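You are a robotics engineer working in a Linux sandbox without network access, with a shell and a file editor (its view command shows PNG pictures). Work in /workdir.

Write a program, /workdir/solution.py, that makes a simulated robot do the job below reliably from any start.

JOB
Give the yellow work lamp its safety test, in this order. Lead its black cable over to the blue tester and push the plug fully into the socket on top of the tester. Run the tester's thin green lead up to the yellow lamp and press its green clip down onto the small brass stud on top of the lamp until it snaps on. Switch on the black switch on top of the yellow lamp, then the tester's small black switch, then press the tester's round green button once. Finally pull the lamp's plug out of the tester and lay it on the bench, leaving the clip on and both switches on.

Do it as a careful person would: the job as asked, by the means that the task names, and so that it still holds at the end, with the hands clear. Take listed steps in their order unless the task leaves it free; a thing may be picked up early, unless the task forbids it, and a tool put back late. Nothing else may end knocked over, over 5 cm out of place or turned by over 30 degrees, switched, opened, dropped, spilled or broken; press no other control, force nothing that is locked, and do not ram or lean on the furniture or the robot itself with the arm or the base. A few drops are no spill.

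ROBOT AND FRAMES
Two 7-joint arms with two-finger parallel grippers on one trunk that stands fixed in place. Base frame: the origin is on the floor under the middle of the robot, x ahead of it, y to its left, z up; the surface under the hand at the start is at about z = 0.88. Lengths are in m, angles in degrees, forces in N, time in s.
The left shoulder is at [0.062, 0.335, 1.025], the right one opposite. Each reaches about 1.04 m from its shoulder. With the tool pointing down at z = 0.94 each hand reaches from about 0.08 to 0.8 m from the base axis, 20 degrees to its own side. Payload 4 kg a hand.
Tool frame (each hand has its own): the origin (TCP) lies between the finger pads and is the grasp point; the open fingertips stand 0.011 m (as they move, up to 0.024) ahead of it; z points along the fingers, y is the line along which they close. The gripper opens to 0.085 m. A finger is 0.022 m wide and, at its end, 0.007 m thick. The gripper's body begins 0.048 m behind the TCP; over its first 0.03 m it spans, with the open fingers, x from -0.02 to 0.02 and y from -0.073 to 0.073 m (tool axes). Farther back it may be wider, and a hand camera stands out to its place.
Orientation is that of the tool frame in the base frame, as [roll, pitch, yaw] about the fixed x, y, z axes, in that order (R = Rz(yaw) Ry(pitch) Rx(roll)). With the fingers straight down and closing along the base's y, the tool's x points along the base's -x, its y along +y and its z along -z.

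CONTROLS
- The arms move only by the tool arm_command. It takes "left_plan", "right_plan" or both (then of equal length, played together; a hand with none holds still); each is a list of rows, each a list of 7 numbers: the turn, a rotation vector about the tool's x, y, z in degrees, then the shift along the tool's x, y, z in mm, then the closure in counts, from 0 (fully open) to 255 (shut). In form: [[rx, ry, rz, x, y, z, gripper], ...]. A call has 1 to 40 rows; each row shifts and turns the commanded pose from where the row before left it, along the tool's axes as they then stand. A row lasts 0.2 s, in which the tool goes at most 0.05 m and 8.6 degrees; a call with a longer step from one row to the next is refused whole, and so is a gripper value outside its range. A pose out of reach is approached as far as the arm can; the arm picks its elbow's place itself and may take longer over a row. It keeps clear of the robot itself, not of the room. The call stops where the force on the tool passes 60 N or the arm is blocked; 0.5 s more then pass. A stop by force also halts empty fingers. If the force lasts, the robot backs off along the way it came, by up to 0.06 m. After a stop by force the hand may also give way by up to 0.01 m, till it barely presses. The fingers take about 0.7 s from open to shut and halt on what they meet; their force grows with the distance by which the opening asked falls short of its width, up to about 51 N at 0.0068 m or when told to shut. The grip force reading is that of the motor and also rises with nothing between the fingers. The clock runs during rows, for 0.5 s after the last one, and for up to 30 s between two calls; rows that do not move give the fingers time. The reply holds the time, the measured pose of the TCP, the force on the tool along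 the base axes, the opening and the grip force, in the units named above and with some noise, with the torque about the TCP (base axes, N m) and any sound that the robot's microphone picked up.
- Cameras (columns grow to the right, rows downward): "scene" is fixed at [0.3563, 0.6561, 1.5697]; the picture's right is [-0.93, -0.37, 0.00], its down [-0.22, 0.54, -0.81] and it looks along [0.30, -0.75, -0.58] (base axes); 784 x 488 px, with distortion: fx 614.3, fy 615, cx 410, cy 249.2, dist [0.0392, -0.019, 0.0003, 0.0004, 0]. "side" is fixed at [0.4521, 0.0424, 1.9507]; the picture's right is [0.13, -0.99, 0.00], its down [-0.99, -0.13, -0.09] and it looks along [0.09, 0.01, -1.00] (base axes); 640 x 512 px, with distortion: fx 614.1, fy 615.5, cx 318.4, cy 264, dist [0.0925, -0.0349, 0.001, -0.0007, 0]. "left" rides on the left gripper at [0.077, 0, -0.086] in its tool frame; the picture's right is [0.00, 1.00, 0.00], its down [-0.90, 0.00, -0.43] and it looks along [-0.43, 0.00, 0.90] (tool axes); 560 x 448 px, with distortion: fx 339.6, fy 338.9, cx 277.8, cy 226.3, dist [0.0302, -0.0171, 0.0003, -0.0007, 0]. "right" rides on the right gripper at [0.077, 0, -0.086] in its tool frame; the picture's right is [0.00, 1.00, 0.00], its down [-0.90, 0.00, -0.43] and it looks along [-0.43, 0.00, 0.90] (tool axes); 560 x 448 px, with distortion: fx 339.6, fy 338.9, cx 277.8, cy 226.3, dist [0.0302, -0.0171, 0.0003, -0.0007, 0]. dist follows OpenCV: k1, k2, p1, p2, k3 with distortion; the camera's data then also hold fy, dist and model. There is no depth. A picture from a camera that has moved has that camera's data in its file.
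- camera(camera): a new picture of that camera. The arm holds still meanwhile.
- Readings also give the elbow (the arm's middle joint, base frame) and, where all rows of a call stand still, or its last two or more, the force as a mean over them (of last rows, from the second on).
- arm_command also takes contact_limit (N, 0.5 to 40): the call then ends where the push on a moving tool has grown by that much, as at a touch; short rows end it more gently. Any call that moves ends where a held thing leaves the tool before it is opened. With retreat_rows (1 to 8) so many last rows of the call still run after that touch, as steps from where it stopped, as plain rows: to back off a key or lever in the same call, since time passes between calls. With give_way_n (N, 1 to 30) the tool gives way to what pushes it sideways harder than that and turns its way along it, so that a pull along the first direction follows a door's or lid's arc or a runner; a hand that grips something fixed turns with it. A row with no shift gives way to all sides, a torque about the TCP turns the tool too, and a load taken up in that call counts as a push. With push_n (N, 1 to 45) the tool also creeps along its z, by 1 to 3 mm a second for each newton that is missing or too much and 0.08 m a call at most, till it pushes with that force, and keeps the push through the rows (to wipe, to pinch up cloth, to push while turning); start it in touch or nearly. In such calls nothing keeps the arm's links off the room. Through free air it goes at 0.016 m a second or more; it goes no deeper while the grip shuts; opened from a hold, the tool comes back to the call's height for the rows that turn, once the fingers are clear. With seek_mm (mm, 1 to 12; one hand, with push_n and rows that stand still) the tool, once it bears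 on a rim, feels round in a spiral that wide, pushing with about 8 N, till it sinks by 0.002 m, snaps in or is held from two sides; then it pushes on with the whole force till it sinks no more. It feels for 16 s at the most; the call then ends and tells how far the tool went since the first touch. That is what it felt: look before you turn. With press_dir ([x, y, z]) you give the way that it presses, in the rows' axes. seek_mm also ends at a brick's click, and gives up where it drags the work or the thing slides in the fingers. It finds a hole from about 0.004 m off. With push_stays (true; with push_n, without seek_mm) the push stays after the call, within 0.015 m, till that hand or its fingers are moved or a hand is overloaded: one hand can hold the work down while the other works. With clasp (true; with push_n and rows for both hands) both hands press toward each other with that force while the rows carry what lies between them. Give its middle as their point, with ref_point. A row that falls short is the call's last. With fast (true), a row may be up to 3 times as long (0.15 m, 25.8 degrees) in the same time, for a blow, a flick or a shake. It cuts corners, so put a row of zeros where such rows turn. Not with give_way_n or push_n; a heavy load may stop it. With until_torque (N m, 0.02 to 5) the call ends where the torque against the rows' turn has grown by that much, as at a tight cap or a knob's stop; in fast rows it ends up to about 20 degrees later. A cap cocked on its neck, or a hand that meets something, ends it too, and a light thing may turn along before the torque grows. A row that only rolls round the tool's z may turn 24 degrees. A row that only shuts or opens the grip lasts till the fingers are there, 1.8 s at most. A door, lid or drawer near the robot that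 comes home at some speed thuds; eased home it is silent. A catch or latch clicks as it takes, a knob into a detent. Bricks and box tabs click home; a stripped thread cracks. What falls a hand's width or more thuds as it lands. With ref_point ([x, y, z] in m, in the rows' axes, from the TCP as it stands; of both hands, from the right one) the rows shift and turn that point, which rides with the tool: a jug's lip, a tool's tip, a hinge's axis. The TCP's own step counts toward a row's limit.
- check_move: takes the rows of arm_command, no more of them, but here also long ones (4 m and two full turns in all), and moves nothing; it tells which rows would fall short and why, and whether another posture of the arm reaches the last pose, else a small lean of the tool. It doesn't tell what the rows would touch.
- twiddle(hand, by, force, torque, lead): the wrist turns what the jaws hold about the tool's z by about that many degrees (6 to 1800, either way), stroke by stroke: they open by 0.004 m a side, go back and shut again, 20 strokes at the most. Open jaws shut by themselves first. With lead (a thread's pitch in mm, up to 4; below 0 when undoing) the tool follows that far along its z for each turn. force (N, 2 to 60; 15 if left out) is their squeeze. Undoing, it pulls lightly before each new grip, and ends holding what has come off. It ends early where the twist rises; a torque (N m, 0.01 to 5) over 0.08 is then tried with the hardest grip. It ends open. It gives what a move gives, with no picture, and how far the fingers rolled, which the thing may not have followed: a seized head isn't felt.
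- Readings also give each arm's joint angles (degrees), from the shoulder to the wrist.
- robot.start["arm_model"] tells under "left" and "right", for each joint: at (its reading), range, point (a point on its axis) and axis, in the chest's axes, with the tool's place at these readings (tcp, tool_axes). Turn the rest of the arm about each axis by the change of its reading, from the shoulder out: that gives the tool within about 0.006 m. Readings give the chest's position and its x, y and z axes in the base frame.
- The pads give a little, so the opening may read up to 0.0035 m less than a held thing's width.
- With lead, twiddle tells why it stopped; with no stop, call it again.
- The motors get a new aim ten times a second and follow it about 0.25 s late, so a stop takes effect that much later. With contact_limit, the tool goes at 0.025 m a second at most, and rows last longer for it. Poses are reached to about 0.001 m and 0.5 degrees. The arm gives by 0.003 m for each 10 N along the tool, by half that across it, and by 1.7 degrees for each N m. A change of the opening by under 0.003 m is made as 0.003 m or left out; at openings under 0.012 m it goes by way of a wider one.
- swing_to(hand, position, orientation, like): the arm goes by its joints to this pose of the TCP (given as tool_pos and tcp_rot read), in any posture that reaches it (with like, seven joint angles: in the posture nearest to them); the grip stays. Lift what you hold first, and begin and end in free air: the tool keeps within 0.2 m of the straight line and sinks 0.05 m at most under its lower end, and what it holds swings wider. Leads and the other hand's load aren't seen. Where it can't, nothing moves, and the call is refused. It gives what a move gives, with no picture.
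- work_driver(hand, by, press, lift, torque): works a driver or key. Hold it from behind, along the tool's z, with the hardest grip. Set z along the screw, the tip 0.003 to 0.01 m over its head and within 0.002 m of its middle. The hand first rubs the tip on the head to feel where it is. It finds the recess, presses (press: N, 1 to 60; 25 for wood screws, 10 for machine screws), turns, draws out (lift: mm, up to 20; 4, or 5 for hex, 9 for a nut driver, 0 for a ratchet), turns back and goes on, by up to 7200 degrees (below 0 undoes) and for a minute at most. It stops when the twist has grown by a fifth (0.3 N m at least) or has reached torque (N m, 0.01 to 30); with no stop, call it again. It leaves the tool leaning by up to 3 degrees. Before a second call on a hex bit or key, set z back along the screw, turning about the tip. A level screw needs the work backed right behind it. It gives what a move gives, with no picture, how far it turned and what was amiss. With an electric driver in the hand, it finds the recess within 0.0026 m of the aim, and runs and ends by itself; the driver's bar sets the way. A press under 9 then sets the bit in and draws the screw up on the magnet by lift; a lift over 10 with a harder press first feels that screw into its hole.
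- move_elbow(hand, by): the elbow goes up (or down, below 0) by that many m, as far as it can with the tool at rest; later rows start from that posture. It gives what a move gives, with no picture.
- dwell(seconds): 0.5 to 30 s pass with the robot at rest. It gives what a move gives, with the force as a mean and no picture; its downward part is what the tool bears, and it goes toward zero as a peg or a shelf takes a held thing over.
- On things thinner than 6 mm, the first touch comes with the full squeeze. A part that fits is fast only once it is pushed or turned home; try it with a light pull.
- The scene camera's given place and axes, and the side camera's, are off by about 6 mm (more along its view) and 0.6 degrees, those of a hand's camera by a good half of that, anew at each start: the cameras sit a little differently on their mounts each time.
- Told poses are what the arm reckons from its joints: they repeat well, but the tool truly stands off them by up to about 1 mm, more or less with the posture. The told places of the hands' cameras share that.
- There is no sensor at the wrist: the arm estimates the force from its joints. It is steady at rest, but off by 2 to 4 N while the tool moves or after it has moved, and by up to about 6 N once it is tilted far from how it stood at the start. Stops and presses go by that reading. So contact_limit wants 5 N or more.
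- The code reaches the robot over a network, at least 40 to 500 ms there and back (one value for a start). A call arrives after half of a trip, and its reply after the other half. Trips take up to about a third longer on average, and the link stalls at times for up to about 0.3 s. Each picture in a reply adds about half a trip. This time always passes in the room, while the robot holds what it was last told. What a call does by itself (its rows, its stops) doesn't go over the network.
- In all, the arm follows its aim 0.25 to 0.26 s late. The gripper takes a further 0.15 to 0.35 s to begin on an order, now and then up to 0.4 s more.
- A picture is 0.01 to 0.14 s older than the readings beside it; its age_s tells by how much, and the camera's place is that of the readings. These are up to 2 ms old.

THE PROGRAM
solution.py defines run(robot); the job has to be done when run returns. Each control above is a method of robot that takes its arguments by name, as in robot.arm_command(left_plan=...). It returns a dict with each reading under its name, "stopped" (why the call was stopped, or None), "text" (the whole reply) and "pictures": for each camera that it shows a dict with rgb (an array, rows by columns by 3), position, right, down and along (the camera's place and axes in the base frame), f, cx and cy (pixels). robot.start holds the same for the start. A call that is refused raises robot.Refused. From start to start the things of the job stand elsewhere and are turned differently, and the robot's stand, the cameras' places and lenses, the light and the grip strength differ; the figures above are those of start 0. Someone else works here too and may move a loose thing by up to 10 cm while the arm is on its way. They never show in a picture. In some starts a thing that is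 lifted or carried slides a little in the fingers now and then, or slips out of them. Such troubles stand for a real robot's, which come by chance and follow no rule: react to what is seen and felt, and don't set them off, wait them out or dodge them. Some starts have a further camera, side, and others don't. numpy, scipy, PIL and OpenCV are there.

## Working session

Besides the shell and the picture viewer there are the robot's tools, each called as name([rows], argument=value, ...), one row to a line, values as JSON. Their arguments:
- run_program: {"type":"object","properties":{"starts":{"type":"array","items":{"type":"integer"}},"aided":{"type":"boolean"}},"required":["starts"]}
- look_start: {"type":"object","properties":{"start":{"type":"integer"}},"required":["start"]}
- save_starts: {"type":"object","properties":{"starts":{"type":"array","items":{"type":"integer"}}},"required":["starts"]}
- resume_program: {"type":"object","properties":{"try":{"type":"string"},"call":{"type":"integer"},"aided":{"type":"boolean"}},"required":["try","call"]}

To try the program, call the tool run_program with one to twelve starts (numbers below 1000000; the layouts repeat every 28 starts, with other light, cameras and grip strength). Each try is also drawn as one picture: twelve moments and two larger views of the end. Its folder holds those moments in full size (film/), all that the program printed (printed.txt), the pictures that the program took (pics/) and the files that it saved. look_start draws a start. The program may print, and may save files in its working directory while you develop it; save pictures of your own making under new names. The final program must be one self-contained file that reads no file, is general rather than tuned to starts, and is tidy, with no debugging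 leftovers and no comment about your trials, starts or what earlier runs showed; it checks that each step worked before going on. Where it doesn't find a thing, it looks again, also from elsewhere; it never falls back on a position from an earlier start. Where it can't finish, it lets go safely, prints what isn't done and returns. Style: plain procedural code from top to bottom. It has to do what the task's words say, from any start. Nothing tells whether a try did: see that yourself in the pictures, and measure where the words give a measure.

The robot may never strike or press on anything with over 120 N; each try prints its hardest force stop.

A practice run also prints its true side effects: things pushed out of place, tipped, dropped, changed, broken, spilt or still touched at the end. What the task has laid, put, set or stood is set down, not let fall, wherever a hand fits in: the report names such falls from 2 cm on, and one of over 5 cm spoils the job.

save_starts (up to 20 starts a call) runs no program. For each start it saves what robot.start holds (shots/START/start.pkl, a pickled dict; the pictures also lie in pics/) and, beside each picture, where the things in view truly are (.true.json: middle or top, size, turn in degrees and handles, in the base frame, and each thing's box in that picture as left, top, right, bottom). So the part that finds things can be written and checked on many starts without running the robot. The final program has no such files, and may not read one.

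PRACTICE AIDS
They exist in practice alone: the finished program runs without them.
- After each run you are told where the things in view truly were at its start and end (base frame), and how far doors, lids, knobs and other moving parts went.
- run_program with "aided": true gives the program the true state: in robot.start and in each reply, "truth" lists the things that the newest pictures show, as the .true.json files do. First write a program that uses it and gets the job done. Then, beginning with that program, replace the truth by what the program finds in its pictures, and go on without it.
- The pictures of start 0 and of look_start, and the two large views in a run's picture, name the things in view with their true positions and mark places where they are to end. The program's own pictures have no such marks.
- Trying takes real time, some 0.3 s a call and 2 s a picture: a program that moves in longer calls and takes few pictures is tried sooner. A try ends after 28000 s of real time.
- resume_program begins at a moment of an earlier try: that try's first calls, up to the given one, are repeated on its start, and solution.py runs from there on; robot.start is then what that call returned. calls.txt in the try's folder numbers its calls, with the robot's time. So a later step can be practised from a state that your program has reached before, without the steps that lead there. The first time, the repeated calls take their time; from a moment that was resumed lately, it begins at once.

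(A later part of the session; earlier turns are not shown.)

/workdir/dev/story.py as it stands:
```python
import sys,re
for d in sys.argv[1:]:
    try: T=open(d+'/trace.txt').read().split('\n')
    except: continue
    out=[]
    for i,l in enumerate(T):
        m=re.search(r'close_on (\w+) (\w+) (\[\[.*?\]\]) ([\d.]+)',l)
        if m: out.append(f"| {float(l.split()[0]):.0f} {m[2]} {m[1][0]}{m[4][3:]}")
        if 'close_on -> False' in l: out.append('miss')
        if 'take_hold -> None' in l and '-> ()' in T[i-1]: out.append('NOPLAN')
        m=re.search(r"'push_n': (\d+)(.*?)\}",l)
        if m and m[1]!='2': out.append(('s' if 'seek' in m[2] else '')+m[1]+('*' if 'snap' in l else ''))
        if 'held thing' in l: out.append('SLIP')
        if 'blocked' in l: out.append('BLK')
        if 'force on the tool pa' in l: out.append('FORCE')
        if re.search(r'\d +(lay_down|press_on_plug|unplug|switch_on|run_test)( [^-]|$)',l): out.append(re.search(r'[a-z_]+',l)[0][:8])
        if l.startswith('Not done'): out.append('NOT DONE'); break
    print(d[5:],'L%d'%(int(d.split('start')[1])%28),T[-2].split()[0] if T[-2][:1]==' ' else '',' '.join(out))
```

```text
truly, at the start (base frame, m): yellow task lamp plug middle [0.879, 0.124, 0.902], turned 178.0 degrees; test outlet on top of the appliance tester middle [0.65, -0.195, 0.958], turned 90.0 degrees; yellow task lamp middle [0.539, 0.28, 0.967], turned 72.0 degrees; yellow task lamp switch middle [0.544, 0.278, 1.06], turned to -0.0 degrees (shut 0.0, open 60.0); appliance tester power switch middle [0.615, -0.035, 0.95], turned to -0.0 degrees (shut 0.0, open 60.0); appliance tester test button middle [0.62, -0.09, 0.944], slid to -0.0 (shut 0.0, open 0.004); voltage pen switch middle [0.467, -0.333, 0.908],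 turned to -0.0 degrees (shut 0.0, open 60.0); voltage pen middle [0.457, -0.385, 0.891], turned 170.0 degrees; earth test lead middle [0.509, -0.034, 0.883]; electrician bench second drawer middle [0.576, -0.312, 0.762], slid to 0.0 (shut 0.0, open 0.34); white flex offcut middle [0.432, 0.025, 0.883]
truly, at the end (base frame, m): yellow task lamp plug middle [0.852, -0.087, 0.902], turned 121.0 degrees; test outlet on top of the appliance tester middle [0.65, -0.195, 0.958], turned 90.0 degrees; yellow task lamp middle [0.55, 0.245, 0.967], turned 34.0 degrees; yellow task lamp switch middle [0.548, 0.249, 1.06], turned to 60.0 degrees (shut 0.0, open 60.0); appliance tester power switch middle [0.625, -0.035, 0.95], turned to 60.0 degrees (shut 0.0, open 60.0); appliance tester test button middle [0.62, -0.09, 0.944], slid to -0.0 (shut 0.0, open 0.004); green earth clip middle [0.584, 0.267, 1.071], turned -4.0 degrees; heat gun dial middle [0.555, -0.6, 1.095], turned to 0.0 degrees (shut 0.0, open 120.0); red task lamp switch middle [0.695, 0.43, 1.06], turned to -0.0 degrees (shut 0.0, open 60.0); voltage pen switch middle [0.467, -0.333, 0.908], turned to -0.0 degrees (shut 0.0, open 60.0); voltage pen middle [0.457, -0.385, 0.891], turned 170.0 degrees; red task lamp middle [0.7, 0.43, 0.967], turned -90.0 degrees; earth test lead middle [0.461, 0.118, 0.924]; cross screwdriver middle [0.803, -0.25, 1.465], turned -92.0 degrees
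truly, parts that move: yellow task lamp switch turns from 0 (shut) to 60 (open) degrees: -0 at the start, -0 to 60 on the way, 60 at the end; appliance tester power switch turns from 0 (shut) to 60 (open) degrees: -0 at the start, -0 to 60 on the way, 60 at the end; appliance tester test button slides from 0 (shut) to 4 (open) mm: -0 at the start, -0 to 2.9 on the way, -0 at the end; voltage pen switch turns from 0 (shut) to 60 (open) degrees: -0 at the start, -0 to -0 on the way, -0 at the end; electrician bench second drawer slides from 0 (shut) to 340 (open) mm: 0 at the start, 0 to 0 on the way, 0 at the end; red task lamp switch turns from 0 (shut) to 60 (open) degrees: -0 at the start, -0 to -0 on the way, -0 at the end; electrician bench first drawer slides from 0 (shut) to 340 (open) mm: 0 at the start, 0 to 0 on the way, 0 at the end; heat gun dial turns from 0 (shut) to 120 (open) degrees: 0 at the start, 0 to 0 on the way, 0 at the end
Done: find the tester and the lamp
Done: plug the lamp into the tester
Done: snap the clip onto the stud
Done: switch the lamp on
Done: switch the tester on
Done: press the test button
Done: unplug the lamp and lay the plug on the bench
Done: see that the clip and both switches are still on

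start 345: the program ran to its end; ended at 353 s after 143 calls; force stops 0; side effects: none; picture: runs/038_start345/film.png
truly, at the start (base frame, m): yellow task lamp plug middle [0.708, 0.065, 0.9], turned 81.0 degrees; test outlet on top of the appliance tester middle [0.65, -0.195, 0.958], turned 90.0 degrees; yellow task lamp middle [0.503, 0.35, 0.967], turned 1.0 degrees; yellow task lamp switch middle [0.503, 0.345, 1.06], turned to -0.0 degrees (shut 0.0, open 60.0); appliance tester power switch middle [0.615, -0.035, 0.95], turned to -0.0 degrees (shut 0.0, open 60.0); appliance tester test button middle [0.62, -0.09, 0.944], slid to -0.0 (shut 0.0, open 0.004); voltage pen switch middle [0.467, -0.333, 0.908], turned to -0.0 degrees (shut 0.0, open 60.0); voltage pen middle [0.457, -0.385, 0.891], turned 170.0 degrees; earth test lead middle [0.509, -0.034, 0.883]; electrician bench second drawer middle [0.576, -0.312, 0.762], slid to 0.0 (shut 0.0, open 0.34); white flex offcut middle [0.432, 0.025, 0.883]
truly, at the end (base frame, m): yellow task lamp plug middle [0.857, -0.083, 0.9], turned 118.0 degrees; test outlet on top of the appliance tester middle [0.65, -0.195, 0.958], turned 90.0 degrees; yellow task lamp middle [0.513, 0.317, 0.967], turned -24.0 degrees; yellow task lamp switch middle [0.515, 0.321, 1.06], turned to 60.0 degrees (shut 0.0, open 60.0); appliance tester power switch middle [0.625, -0.035, 0.95], turned to 60.0 degrees (shut 0.0, open 60.0); appliance tester test button middle [0.62, -0.09, 0.944], slid to -0.0 (shut 0.0, open 0.004); green earth clip middle [0.55, 0.301, 1.071], turned -52.0 degrees; heat gun dial middle [0.555, -0.6, 1.095], turned to 0.0 degrees (shut 0.0, open 120.0); red task lamp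 switch middle [0.695, 0.43, 1.06], turned to -0.0 degrees (shut 0.0, open 60.0); voltage pen switch middle [0.467, -0.333, 0.908], turned to -0.0 degrees (shut 0.0, open 60.0); voltage pen middle [0.457, -0.385, 0.891], turned 170.0 degrees; red task lamp middle [0.7, 0.43, 0.967], turned -90.0 degrees; earth test lead middle [0.443, 0.146, 0.904]; ceiling rose middle [0.81, 0.31, 1.467], turned -89.0 degrees; ceiling rose middle [0.81, 0.41, 1.467], turned -89.0 degrees; cross screwdriver middle [0.803, -0.25, 1.465], turned -92.0 degrees
truly, parts that move: yellow task lamp switch turns from 0 (shut) to 60 (open) degrees: -0 at the start, -0 to 60 on the way, 60 at the end; appliance tester power switch turns from 0 (shut) to 60 (open) degrees: -0 at the start, -0 to 60 on the way, 60 at the end; appliance tester test button slides from 0 (shut) to 4 (open) mm: -0 at the start, -0 to 3.4 on the way, -0 at the end; voltage pen switch turns from 0 (shut) to 60 (open) degrees: -0 at the start, -0 to -0 on the way, -0 at the end; electrician bench second drawer slides from 0 (shut) to 340 (open) mm: 0 at the start, 0 to 0 on the way, 0 at the end; red task lamp switch turns from 0 (shut) to 60 (open) degrees: -0 at the start, -0 to -0 on the way, -0 at the end; electrician bench first drawer slides from 0 (shut) to 340 (open) mm: 0 at the start, 0 to 0 on the way, 0 at the end; heat gun dial turns from 0 (shut) to 120 (open) degrees: 0 at the start, 0 to 0 on the way, 0 at the end
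Done: find the tester and the lamp
Done: plug the lamp into the tester
Done: snap the clip onto the stud
Done: switch the lamp on
Done: switch the tester on
Done: press the test button
Done: unplug the lamp and lay the plug on the bench
Done: see that the clip and both switches are still on

start 349: the program ran to its end; ended at 279 s after 132 calls; force stops 0; side effects: none; picture: runs/038_start349/film.png
truly, at the start (base frame, m): yellow task lamp plug middle [0.706, -0.009, 0.901], turned 52.0 degrees; test outlet on top of the appliance tester middle [0.55, -0.195, 0.958], turned 90.0 degrees; yellow task lamp middle [0.61, 0.126, 0.967], turned 88.0 degrees; yellow task lamp switch middle [0.615, 0.126, 1.06], turned to -0.0 degrees (shut 0.0, open 60.0); appliance tester power switch middle [0.515, -0.035, 0.95], turned to -0.0 degrees (shut 0.0, open 60.0); appliance tester test button middle [0.52, -0.09, 0.944], slid to -0.0 (shut 0.0, open 0.004); voltage pen switch middle [0.367, -0.333, 0.908], turned to -0.0 degrees (shut 0.0, open 60.0); voltage pen middle [0.357, -0.385, 0.891], turned 170.0 degrees; heat gun dial middle [0.455, -0.6, 1.095], turned to 0.0 degrees (shut 0.0, open 120.0); electrician bench second drawer middle [0.476, -0.312, 0.762], slid to 0.0 (shut 0.0, open 0.34); earth test lead middle [0.409, -0.034, 0.883]; heat gun lead middle [0.712, -0.528, 1.041]; green earth clip middle [0.47, 0.12, 0.897], turned -90.0 degrees; ceiling rose middle [0.71, 0.21, 1.467], turned -88.0 degrees; white flex offcut middle [0.332, 0.025, 0.883]; hank of earth sleeving middle [0.717, 0.075, 1.461], turned -90.0 degrees
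truly, at the end (base frame, m): yellow task lamp plug middle [0.705, -0.084, 0.901], turned 81.0 degrees; test outlet on top of the appliance tester middle [0.55, -0.195, 0.958], turned 90.0 degrees; yellow task lamp middle [0.61, 0.125, 0.967], turned 88.0 degrees; yellow task lamp switch middle [0.605, 0.126, 1.06], turned to 60.0 degrees (shut 0.0, open 60.0); appliance tester power switch middle [0.525, -0.035, 0.95], turned to 60.0 degrees (shut 0.0, open 60.0); appliance tester test button middle [0.52, -0.09, 0.944], slid to -0.0 (shut 0.0, open 0.004); red task lamp switch middle [0.595, 0.43, 1.06], turned to -0.0 degrees (shut 0.0, open 60.0); heat gun dial middle [0.455, -0.6, 1.095], turned to 0.0 degrees (shut 0.0, open 120.0); green earth clip middle [0.611, 0.165, 1.071], turned -68.0 degrees; ceiling rose middle [0.71, 0.31, 1.467], turned -89.0 degrees; red task lamp middle [0.6, 0.43, 0.967], turned -90.0 degrees; voltage pen switch middle [0.367, -0.333, 0.908], turned to -0.0 degrees (shut 0.0, open 60.0); ceiling rose middle [0.71, 0.21, 1.467], turned -88.0 degrees; voltage pen middle [0.357, -0.385, 0.891], turned 170.0 degrees; heat gun lead middle [0.712, -0.528, 1.041]
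truly, parts that move: yellow task lamp switch turns from 0 (shut) to 60 (open) degrees: -0 at the start, -0 to 60 on the way, 60 at the end; appliance tester power switch turns from 0 (shut) to 60 (open) degrees: -0 at the start, -0 to 60 on the way, 60 at the end; appliance tester test button slides from 0 (shut) to 4 (open) mm: -0 at the start, -0 to 3.6 on the way, -0 at the end; voltage pen switch turns from 0 (shut) to 60 (open) degrees: -0 at the start, -0 to -0 on the way, -0 at the end; heat gun dial turns from 0 (shut) to 120 (open) degrees: 0 at the start, 0 to 0 on the way, 0 at the end; electrician bench second drawer slides from 0 (shut) to 340 (open) mm: 0 at the start, 0 to 0 on the way, 0 at the end; red task lamp switch turns from 0 (shut) to 60 (open) degrees: -0 at the start, -0 to -0 on the way, -0 at the end; electrician bench first drawer slides from 0 (shut) to 340 (open) mm: 0 at the start, 0 to 0 on the way, 0 at the end
Done: find the tester and the lamp
Done: plug the lamp into the tester
Done: snap the clip onto the stud
Done: switch the lamp on
Done: switch the tester on
Done: press the test button
Done: unplug the lamp and lay the plug on the bench
Done: see that the clip and both switches are still on

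start 350: the program ran to its end; ended at 294 s after 135 calls; force stops 0; side effects: none; picture: runs/038_start350/film.png
truly, at the start (base frame, m): yellow task lamp plug middle [0.794, -0.053, 0.902], turned 81.0 degrees; test outlet on top of the appliance tester middle [0.65, -0.245, 0.958], turned 90.0 degrees; yellow task lamp middle [0.696, 0.152, 0.967], turned 108.0 degrees; yellow task lamp switch middle [0.701, 0.154, 1.06], turned to -0.0 degrees (shut 0.0, open 60.0); appliance tester power switch middle [0.615, -0.085, 0.95], turned to -0.0 degrees (shut 0.0, open 60.0); appliance tester test button middle [0.62, -0.14, 0.944], slid to -0.0 (shut 0.0, open 0.004); voltage pen switch middle [0.467, -0.383, 0.908], turned to -0.0 degrees (shut 0.0, open 60.0); voltage pen middle [0.457, -0.435, 0.891], turned 170.0 degrees; red task lamp switch middle [0.695, 0.38, 1.06], turned to -0.0 degrees (shut 0.0, open 60.0); red task lamp middle [0.7, 0.38, 0.967], turned -90.0 degrees; earth test lead middle [0.509, -0.084, 0.883]; white flex offcut middle [0.432, -0.025, 0.883]; green earth clip middle [0.57, 0.07, 0.897], turned -90.0 degrees; electrician bench second drawer middle [0.576, -0.362, 0.762], slid to 0.0 (shut 0.0, open 0.34)
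truly, at the end (base frame, m): yellow task lamp plug middle [0.85, -0.135, 0.902], turned 106.0 degrees; test outlet on top of the appliance tester middle [0.65, -0.245, 0.958], turned 90.0 degrees; yellow task lamp middle [0.696, 0.155, 0.967], turned 116.0 degrees; yellow task lamp switch middle [0.692, 0.153, 1.06], turned to 60.0 degrees (shut 0.0, open 60.0); appliance tester power switch middle [0.625, -0.085, 0.95], turned to 60.0 degrees (shut 0.0, open 60.0); appliance tester test button middle [0.62, -0.14, 0.944], slid to -0.0 (shut 0.0, open 0.004); red task lamp switch middle [0.695, 0.38, 1.06], turned to -0.0 degrees (shut 0.0, open 60.0); voltage pen switch middle [0.467, -0.383, 0.908], turned to -0.0 degrees (shut 0.0, open 60.0); green earth clip middle [0.679, 0.191, 1.071], turned -41.0 degrees; voltage pen middle [0.457, -0.435, 0.891], turned 170.0 degrees; red task lamp middle [0.7, 0.38, 0.967], turned -90.0 degrees; cross screwdriver middle [0.803, -0.3, 1.465], turned -92.0 degrees
truly, parts that move: yellow task lamp switch turns from 0 (shut) to 60 (open) degrees: -0 at the start, -0 to 60 on the way, 60 at the end; appliance tester power switch turns from 0 (shut) to 60 (open) degrees: -0 at the start, -0 to 60 on the way, 60 at the end; appliance tester test button slides from 0 (shut) to 4 (open) mm: -0 at the start, -0 to 2.6 on the way, -0 at the end; voltage pen switch turns from 0 (shut) to 60 (open) degrees: -0 at the start, -0 to -0 on the way, -0 at the end; red task lamp switch turns from 0 (shut) to 60 (open) degrees: -0 at the start, -0 to -0 on the way, -0 at the end; electrician bench second drawer slides from 0 (shut) to 340 (open) mm: 0 at the start, 0 to 0 on the way, 0 at the end; electrician bench first drawer slides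 from 0 (shut) to 340 (open) mm: 0 at the start, 0 to 0 on the way, 0 at the end
Done: find the tester and the lamp
Done: plug the lamp into the tester
Done: snap the clip onto the stud
Done: switch the lamp on
Done: switch the tester on
Done: press the test button
Done: unplug the lamp and lay the plug on the bench
Done: see that the clip and both switches are still on

start 352: the program ran to its end; ended at 311 s after 142 calls; force stops 0; side effects: none; picture: runs/038_start352/film.png
truly, at the start (base frame, m): yellow task lamp plug middle [0.748, 0.105, 0.902], turned 11.0 degrees; test outlet on top of the appliance tester middle [0.65, -0.195, 0.958], turned 90.0 degrees; yellow task lamp middle [0.867, 0.073, 0.967], turned 110.0 degrees; yellow task lamp switch middle [0.872, 0.075, 1.06], turned to -0.0 degrees (shut 0.0, open 60.0); appliance tester power switch middle [0.615, -0.035, 0.95], turned to -0.0 degrees (shut 0.0, open 60.0); appliance tester test button middle [0.62, -0.09, 0.944], slid to -0.0 (shut 0.0, open 0.004); red task lamp switch middle [0.695, 0.43, 1.06], turned to -0.0 degrees (shut 0.0, open 60.0); green earth clip middle [0.57, 0.12, 0.897], turned -90.0 degrees; red task lamp middle [0.7, 0.43, 0.967], turned -90.0 degrees; white flex offcut middle [0.432, 0.025, 0.883]; voltage pen switch middle [0.467, -0.333, 0.908], turned to -0.0 degrees (shut 0.0, open 60.0); electrician bench first drawer middle [0.576, 0.209, 0.762], slid to 0.0 (shut 0.0, open 0.34); earth test lead middle [0.509, -0.034, 0.883]
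truly, at the end (base frame, m): yellow task lamp plug middle [0.801, -0.079, 0.909], turned 92.0 degrees; test outlet on top of the appliance tester middle [0.65, -0.195, 0.958], turned 90.0 degrees; yellow task lamp middle [0.867, 0.074, 0.967], turned 120.0 degrees; yellow task lamp switch middle [0.863, 0.072, 1.06], turned to 60.0 degrees (shut 0.0, open 60.0); appliance tester power switch middle [0.625, -0.035, 0.95], turned to 60.0 degrees (shut 0.0, open 60.0); appliance tester test button middle [0.62, -0.09, 0.944], slid to -0.0 (shut 0.0, open 0.004); heat gun dial middle [0.555, -0.6, 1.095], turned to 0.0 degrees (shut 0.0, open 120.0); red task lamp switch middle [0.695, 0.43, 1.06], turned to -0.0 degrees (shut 0.0, open 60.0); voltage pen switch middle [0.467, -0.333, 0.908], turned to -0.0 degrees (shut 0.0, open 60.0); voltage pen middle [0.457, -0.385, 0.891], turned 170.0 degrees; red task lamp middle [0.7, 0.43, 0.967], turned -90.0 degrees; cross screwdriver middle [0.803, -0.25, 1.465], turned -92.0 degrees
truly, parts that move: yellow task lamp switch turns from 0 (shut) to 60 (open) degrees: -0 at the start, -0 to 60 on the way, 60 at the end; appliance tester power switch turns from 0 (shut) to 60 (open) degrees: -0 at the start, -0 to 60 on the way, 60 at the end; appliance tester test button slides from 0 (shut) to 4 (open) mm: -0 at the start, -0 to 2.7 on the way, -0 at the end; red task lamp switch turns from 0 (shut) to 60 (open) degrees: -0 at the start, -0 to -0 on the way, -0 at the end; voltage pen switch turns from 0 (shut) to 60 (open) degrees: -0 at the start, -0 to -0 on the way, -0 at the end; electrician bench first drawer slides from 0 (shut) to 340 (open) mm: 0 at the start, 0 to 0 on the way, 0 at the end; heat gun dial turns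 from 0 (shut) to 120 (open) degrees: 0 at the start, 0 to 0 on the way, 0 at the end; electrician bench second drawer slides from 0 (shut) to 340 (open) mm: 0 at the start, 0 to 0 on the way, 0 at the end
Done: find the tester and the lamp
Done: plug the lamp into the tester
Done: snap the clip onto the stud
Done: switch the lamp on
Done: switch the tester on
Done: press the test button
Done: unplug the lamp and lay the plug on the bench
Done: see that the clip and both switches are still on

start 353: the program ran to its end; ended at 292 s after 142 calls; force stops 0; side effects: none; picture: runs/038_start353/film.png
truly, at the start (base frame, m): yellow task lamp plug middle [0.797, 0.086, 0.902], turned 80.0 degrees; test outlet on top of the appliance tester middle [0.55, -0.195, 0.958], turned 90.0 degrees; yellow task lamp middle [0.553, 0.233, 0.967], turned -173.0 degrees; yellow task lamp switch middle [0.552, 0.238, 1.06], turned to -0.0 degrees (shut 0.0, open 60.0); appliance tester power switch middle [0.515, -0.035, 0.95], turned to -0.0 degrees (shut 0.0, open 60.0); appliance tester test button middle [0.52, -0.09, 0.944], slid to -0.0 (shut 0.0, open 0.004); voltage pen switch middle [0.367, -0.333, 0.908], turned to -0.0 degrees (shut 0.0, open 60.0); voltage pen middle [0.357, -0.385, 0.891], turned 170.0 degrees; heat gun dial middle [0.455, -0.6, 1.095], turned to 0.0 degrees (shut 0.0, open 120.0); electrician bench second drawer middle [0.476, -0.312, 0.762], slid to 0.0 (shut 0.0, open 0.34); earth test lead middle [0.409, -0.034, 0.883]; heat gun lead middle [0.712, -0.528, 1.041]; green earth clip middle [0.47, 0.12, 0.897], turned -90.0 degrees; red task lamp switch middle [0.595, 0.43, 1.06], turned to -0.0 degrees (shut 0.0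, open 60.0); ceiling rose middle [0.71, 0.21, 1.467], turned -88.0 degrees; white flex offcut middle [0.332, 0.025, 0.883]
truly, at the end (base frame, m): yellow task lamp plug middle [0.704, -0.078, 0.902], turned 74.0 degrees; test outlet on top of the appliance tester middle [0.55, -0.195, 0.958], turned 90.0 degrees; yellow task lamp middle [0.553, 0.234, 0.967], turned -173.0 degrees; yellow task lamp switch middle [0.553, 0.229, 1.06], turned to 60.0 degrees (shut 0.0, open 60.0); appliance tester power switch middle [0.525, -0.035, 0.95], turned to 60.0 degrees (shut 0.0, open 60.0); appliance tester test button middle [0.52, -0.09, 0.944], slid to -0.0 (shut 0.0, open 0.004); green earth clip middle [0.513, 0.229, 1.071], turned -29.0 degrees; red task lamp switch middle [0.595, 0.43, 1.06], turned to -0.0 degrees (shut 0.0, open 60.0); heat gun dial middle [0.455, -0.6, 1.095], turned to 0.0 degrees (shut 0.0, open 120.0); ceiling rose middle [0.71, 0.31, 1.467], turned -89.0 degrees; ceiling rose middle [0.71, 0.41, 1.467], turned -89.0 degrees; red task lamp middle [0.6, 0.43, 0.967], turned -90.0 degrees; cross screwdriver middle [0.703, -0.25, 1.465], turned -92.0 degrees; voltage pen switch middle [0.367, -0.333, 0.908], turned to -0.0 degrees (shut 0.0, open 60.0); ceiling rose middle [0.71, 0.21, 1.467], turned -88.0 degrees; voltage pen middle [0.357, -0.385, 0.891], turned 170.0 degrees
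truly, parts that move: yellow task lamp switch turns from 0 (shut) to 60 (open) degrees: -0 at the start, -0 to 60 on the way, 60 at the end; appliance tester power switch turns from 0 (shut) to 60 (open) degrees: -0 at the start, -0 to 60 on the way, 60 at the end; appliance tester test button slides from 0 (shut) to 4 (open) mm: -0 at the start, -0 to 2.7 on the way, -0 at the end; voltage pen switch turns from 0 (shut) to 60 (open) degrees: -0 at the start, -0 to -0 on the way, -0 at the end; heat gun dial turns from 0 (shut) to 120 (open) degrees: 0 at the start, 0 to 0 on the way, 0 at the end; electrician bench second drawer slides from 0 (shut) to 340 (open) mm: 0 at the start, 0 to 0 on the way, 0 at the end; red task lamp switch turns from 0 (shut) to 60 (open) degrees: -0 at the start, -0 to -0 on the way, -0 at the end; electrician bench first drawer slides from 0 (shut) to 340 (open) mm: 0 at the start, 0 to 0 on the way, 0 at the end
Done: find the tester and the lamp
Done: plug the lamp into the tester
Done: snap the clip onto the stud
Done: switch the lamp on
Done: switch the tester on
Done: press the test button
Done: unplug the lamp and lay the plug on the bench
Done: see that the clip and both switches are still on
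```

```bash
cd /workdir && python3 dev/story.py runs/038*; for s in 352 344; do tail -40 runs/038_start$s/trace.txt | cut -c1-190 | grep -v "fit (" | tail -22; echo; done
```

```text
038_start336 L0 263.7 | 52 plug l40 25 45* BLK | 126 clip l22 18* switch_o switch_o run_test unplug | 215 plug r36 lay_down
038_start337 L1 315.2 | 54 plug l40 25 45* BLK | 145 clip l22 18 30 s20* switch_o switch_o run_test unplug | 266 plug r36 lay_down
038_start338 L2 316.5 | 72 plug r36 25 45* | 156 clip l22 18 30* switch_o switch_o run_test unplug | 261 plug r36 lay_down
038_start341 L5 272.2 | 61 plug r36 25 45* | 133 clip l22 18 30* switch_o switch_o run_test unplug | 226 plug r36 lay_down
038_start342 L6 295.4 | 60 plug l40 25 45* BLK | 144 clip l22 18 30* switch_o switch_o run_test unplug | 246 plug r36 lay_down
038_start343 L7 267.3 | 53 plug l36 25 45* | 126 clip l22 18* switch_o switch_o run_test unplug | 217 plug r36 lay_down
038_start344 L8 269.1 | 54 plug l40 25 45* BLK | 130 clip l22 18 30* switch_o switch_o run_test unplug | 223 plug r36 lay_down
038_start345 L9 352.9 | 64 plug l36 25 45* BLK | 153 clip l22 miss | 187 clip l22 18 30* switch_o switch_o run_test unplug | 300 plug r36 lay_down
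038_start349 L13 278.9 | 61 plug l36 25 45* | 126 clip l22 18 30* switch_o switch_o run_test unplug | 231 plug r36 lay_down
038_start350 L14 294.0 | 64 plug r36 25 45* | 142 clip l22 18* switch_o switch_o run_test unplug | 242 plug r36 lay_down
038_start352 L16 310.6 | 54 plug l36 25 45* BLK | 133 clip l22 18 30* BLK switch_o switch_o run_test unplug | 229 plug r36 lay_down
038_start353 L17 292.3 | 57 plug l36 s15 25 45 BLK press_on 25 45* | 154 clip l22 18* switch_o switch_o run_test unplug | 243 plug r36 lay_down
Done: unplug the lamp and lay the plug on the bench
 282.6  still_set
 292.7    #134 arm_c R 7  [591.1, -65.4, 1075.7] [-179.9, -19.7, 45.1] q [33, 26, 17, 71, -18, 67, 31] F [0.6, -0.1, -0.2] w 0.0853 
 292.7    travel right [[590.4, -66.3, 1073.4] [180.0, -20.0, 45.0]] None -> True
 292.7    #135 pic right
 296.7    #136 arm_c R 13  [422.0, -358.2, 1275.1] [179.6, -34.5, 0.0] q [29, -18, 21, 87, 11, 75, -6] F [1.1, 0.0, 0.1] w 0.0853 
 298.7    #137 arm_c R 3  [422.1, -358.0, 1274.9] [179.6, -34.4, 0.0] q [29, -18, 21, 87, 11, 75, -6] F [1.2, 0.3, 0.1] w 0.0853 
 299.7    #138 arm_c R 2  [419.5, -361.0, 1269.3] [-180.0, -35.1, 0.3] q [29, -19, 22, 89, 11, 73, -6] F [1.4, 0.6, 0.7] w 0.0853 
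 299.7    travel right [[420.0, -360.0, 1270.0] [180.0, -35.0, 0.0]] -> True cpu 0.5
 302.2    #139 swing R 0  [420.3, -360.3, 1269.7] [179.8, -35.0, 0.4] q [-7, -16, 2, 89, -5, 73, 9] F [0.7, 1.5, 2.0] w 0.0853 
 302.2    check_lamp left
 306.6      #140 arm_c L 15  [789.6, 89.8, 1140.6] [-179.9, -39.8, -15.4] q [14, 38, -12, 48, 14, 54, -10] F [0.0, -2.8, 1.5] w 0.0371 
 306.6      travel left [[790.6, 91.2, 1142.2] [180.0, -40.0, -15.0]] None -> True cpu 0.6
 306.6      #141 pic left
 306.6    check_lamp -> v141 cpu 0.7
 306.6    clip_is_on v141 -> True
 306.6    switch_is_on v141 [[866.5, 72.5, 1051.1] [-0.0, -0.0, 119.7]] -> True
 306.6    switch_is_on v135 [[621.1, -35.6, 940.6] [0.0, -0.1, -90.4]] -> True
 306.6  still_set -> True cpu 1.8
Done: see that the clip and both switches are still on
 310.6  #142 arm_c L 13  [419.6, 360.3, 1269.5] [179.9, -35.0, -0.1] q [-6, -16, 2, 89, -5, 73, 9] F [0.5, -3.5, 0.7] w 0.0371 
 310.6  travel left [[420.0, 360.0, 1270.0] [180.0, -35.0, 0.0]] -> True cpu 0.5

 254.2    find_loose -> True cpu 1.9
 254.2  unplug -> True cpu 5.2
Done: unplug the lamp and lay the plug on the bench
 254.2  still_set
 258.0    #131 arm_c R 7  [581.4, -15.1, 1073.1] [-180.0, -19.9, -29.9] q [42, 37, 3, 53, 17, 83, -70] F [-0.4, -0.9, -0.9] w 0.0852 
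 258.0    travel right [[581.9, -15.3, 1073.2] [180.0, -20.0, -30.0]] None -> True
 258.0    #132 pic right
 261.9    #133 arm_c R 13  [419.3, -359.2, 1270.1] [179.9, -35.0, 0.2] q [17, -17, 15, 89, 6, 73, -1] F [-1.2, -1.7, -0.3] w 0.0852 
 261.9    travel right [[420.0, -360.0, 1270.0] [180.0, -35.0, 0.0]] -> True
 263.8    #134 swing R 0  [420.0, -359.9, 1270.2] [179.8, -34.9, 0.1] q [-7, -16, 2, 88, -4, 73, 8] F [-0.1, -1.2, -0.5] w 0.0852 
 263.8    check_lamp left
 266.4      #135 arm_c L 7  [508.2, 245.5, 1208.2] [-179.9, -20.0, -0.2] q [2, 6, -13, 74, 7, 81, -15] F [-0.6, 1.0, -1.4] w 0.0224 
 266.4      travel left [[508.5, 245.7, 1208.3] [180.0, -20.0, 0.0]] None -> True
 266.4      #136 pic left
 266.4    check_lamp -> v136 cpu 0.5
 266.4    clip_is_on v136 -> True
 266.4    switch_is_on v136 [[551.2, 245.6, 1050.5] [0.0, -0.0, 33.4]] -> True
 266.4    switch_is_on v132 [[619.5, -37.0, 940.5] [0.0, -0.1, -90.0]] -> True
 266.4  still_set -> True cpu 1.5
Done: see that the clip and both switches are still on
 269.1  #137 arm_c L 7  [420.2, 360.3, 1269.9] [179.9, -34.9, 0.1] q [-8, -16, 1, 88, -5, 73, 9] F [1.6, 0.7, -2.1] w 0.0224 
 269.1  travel left [[420.0, 360.0, 1270.0] [180.0, -35.0, 0.0]] -> True
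```

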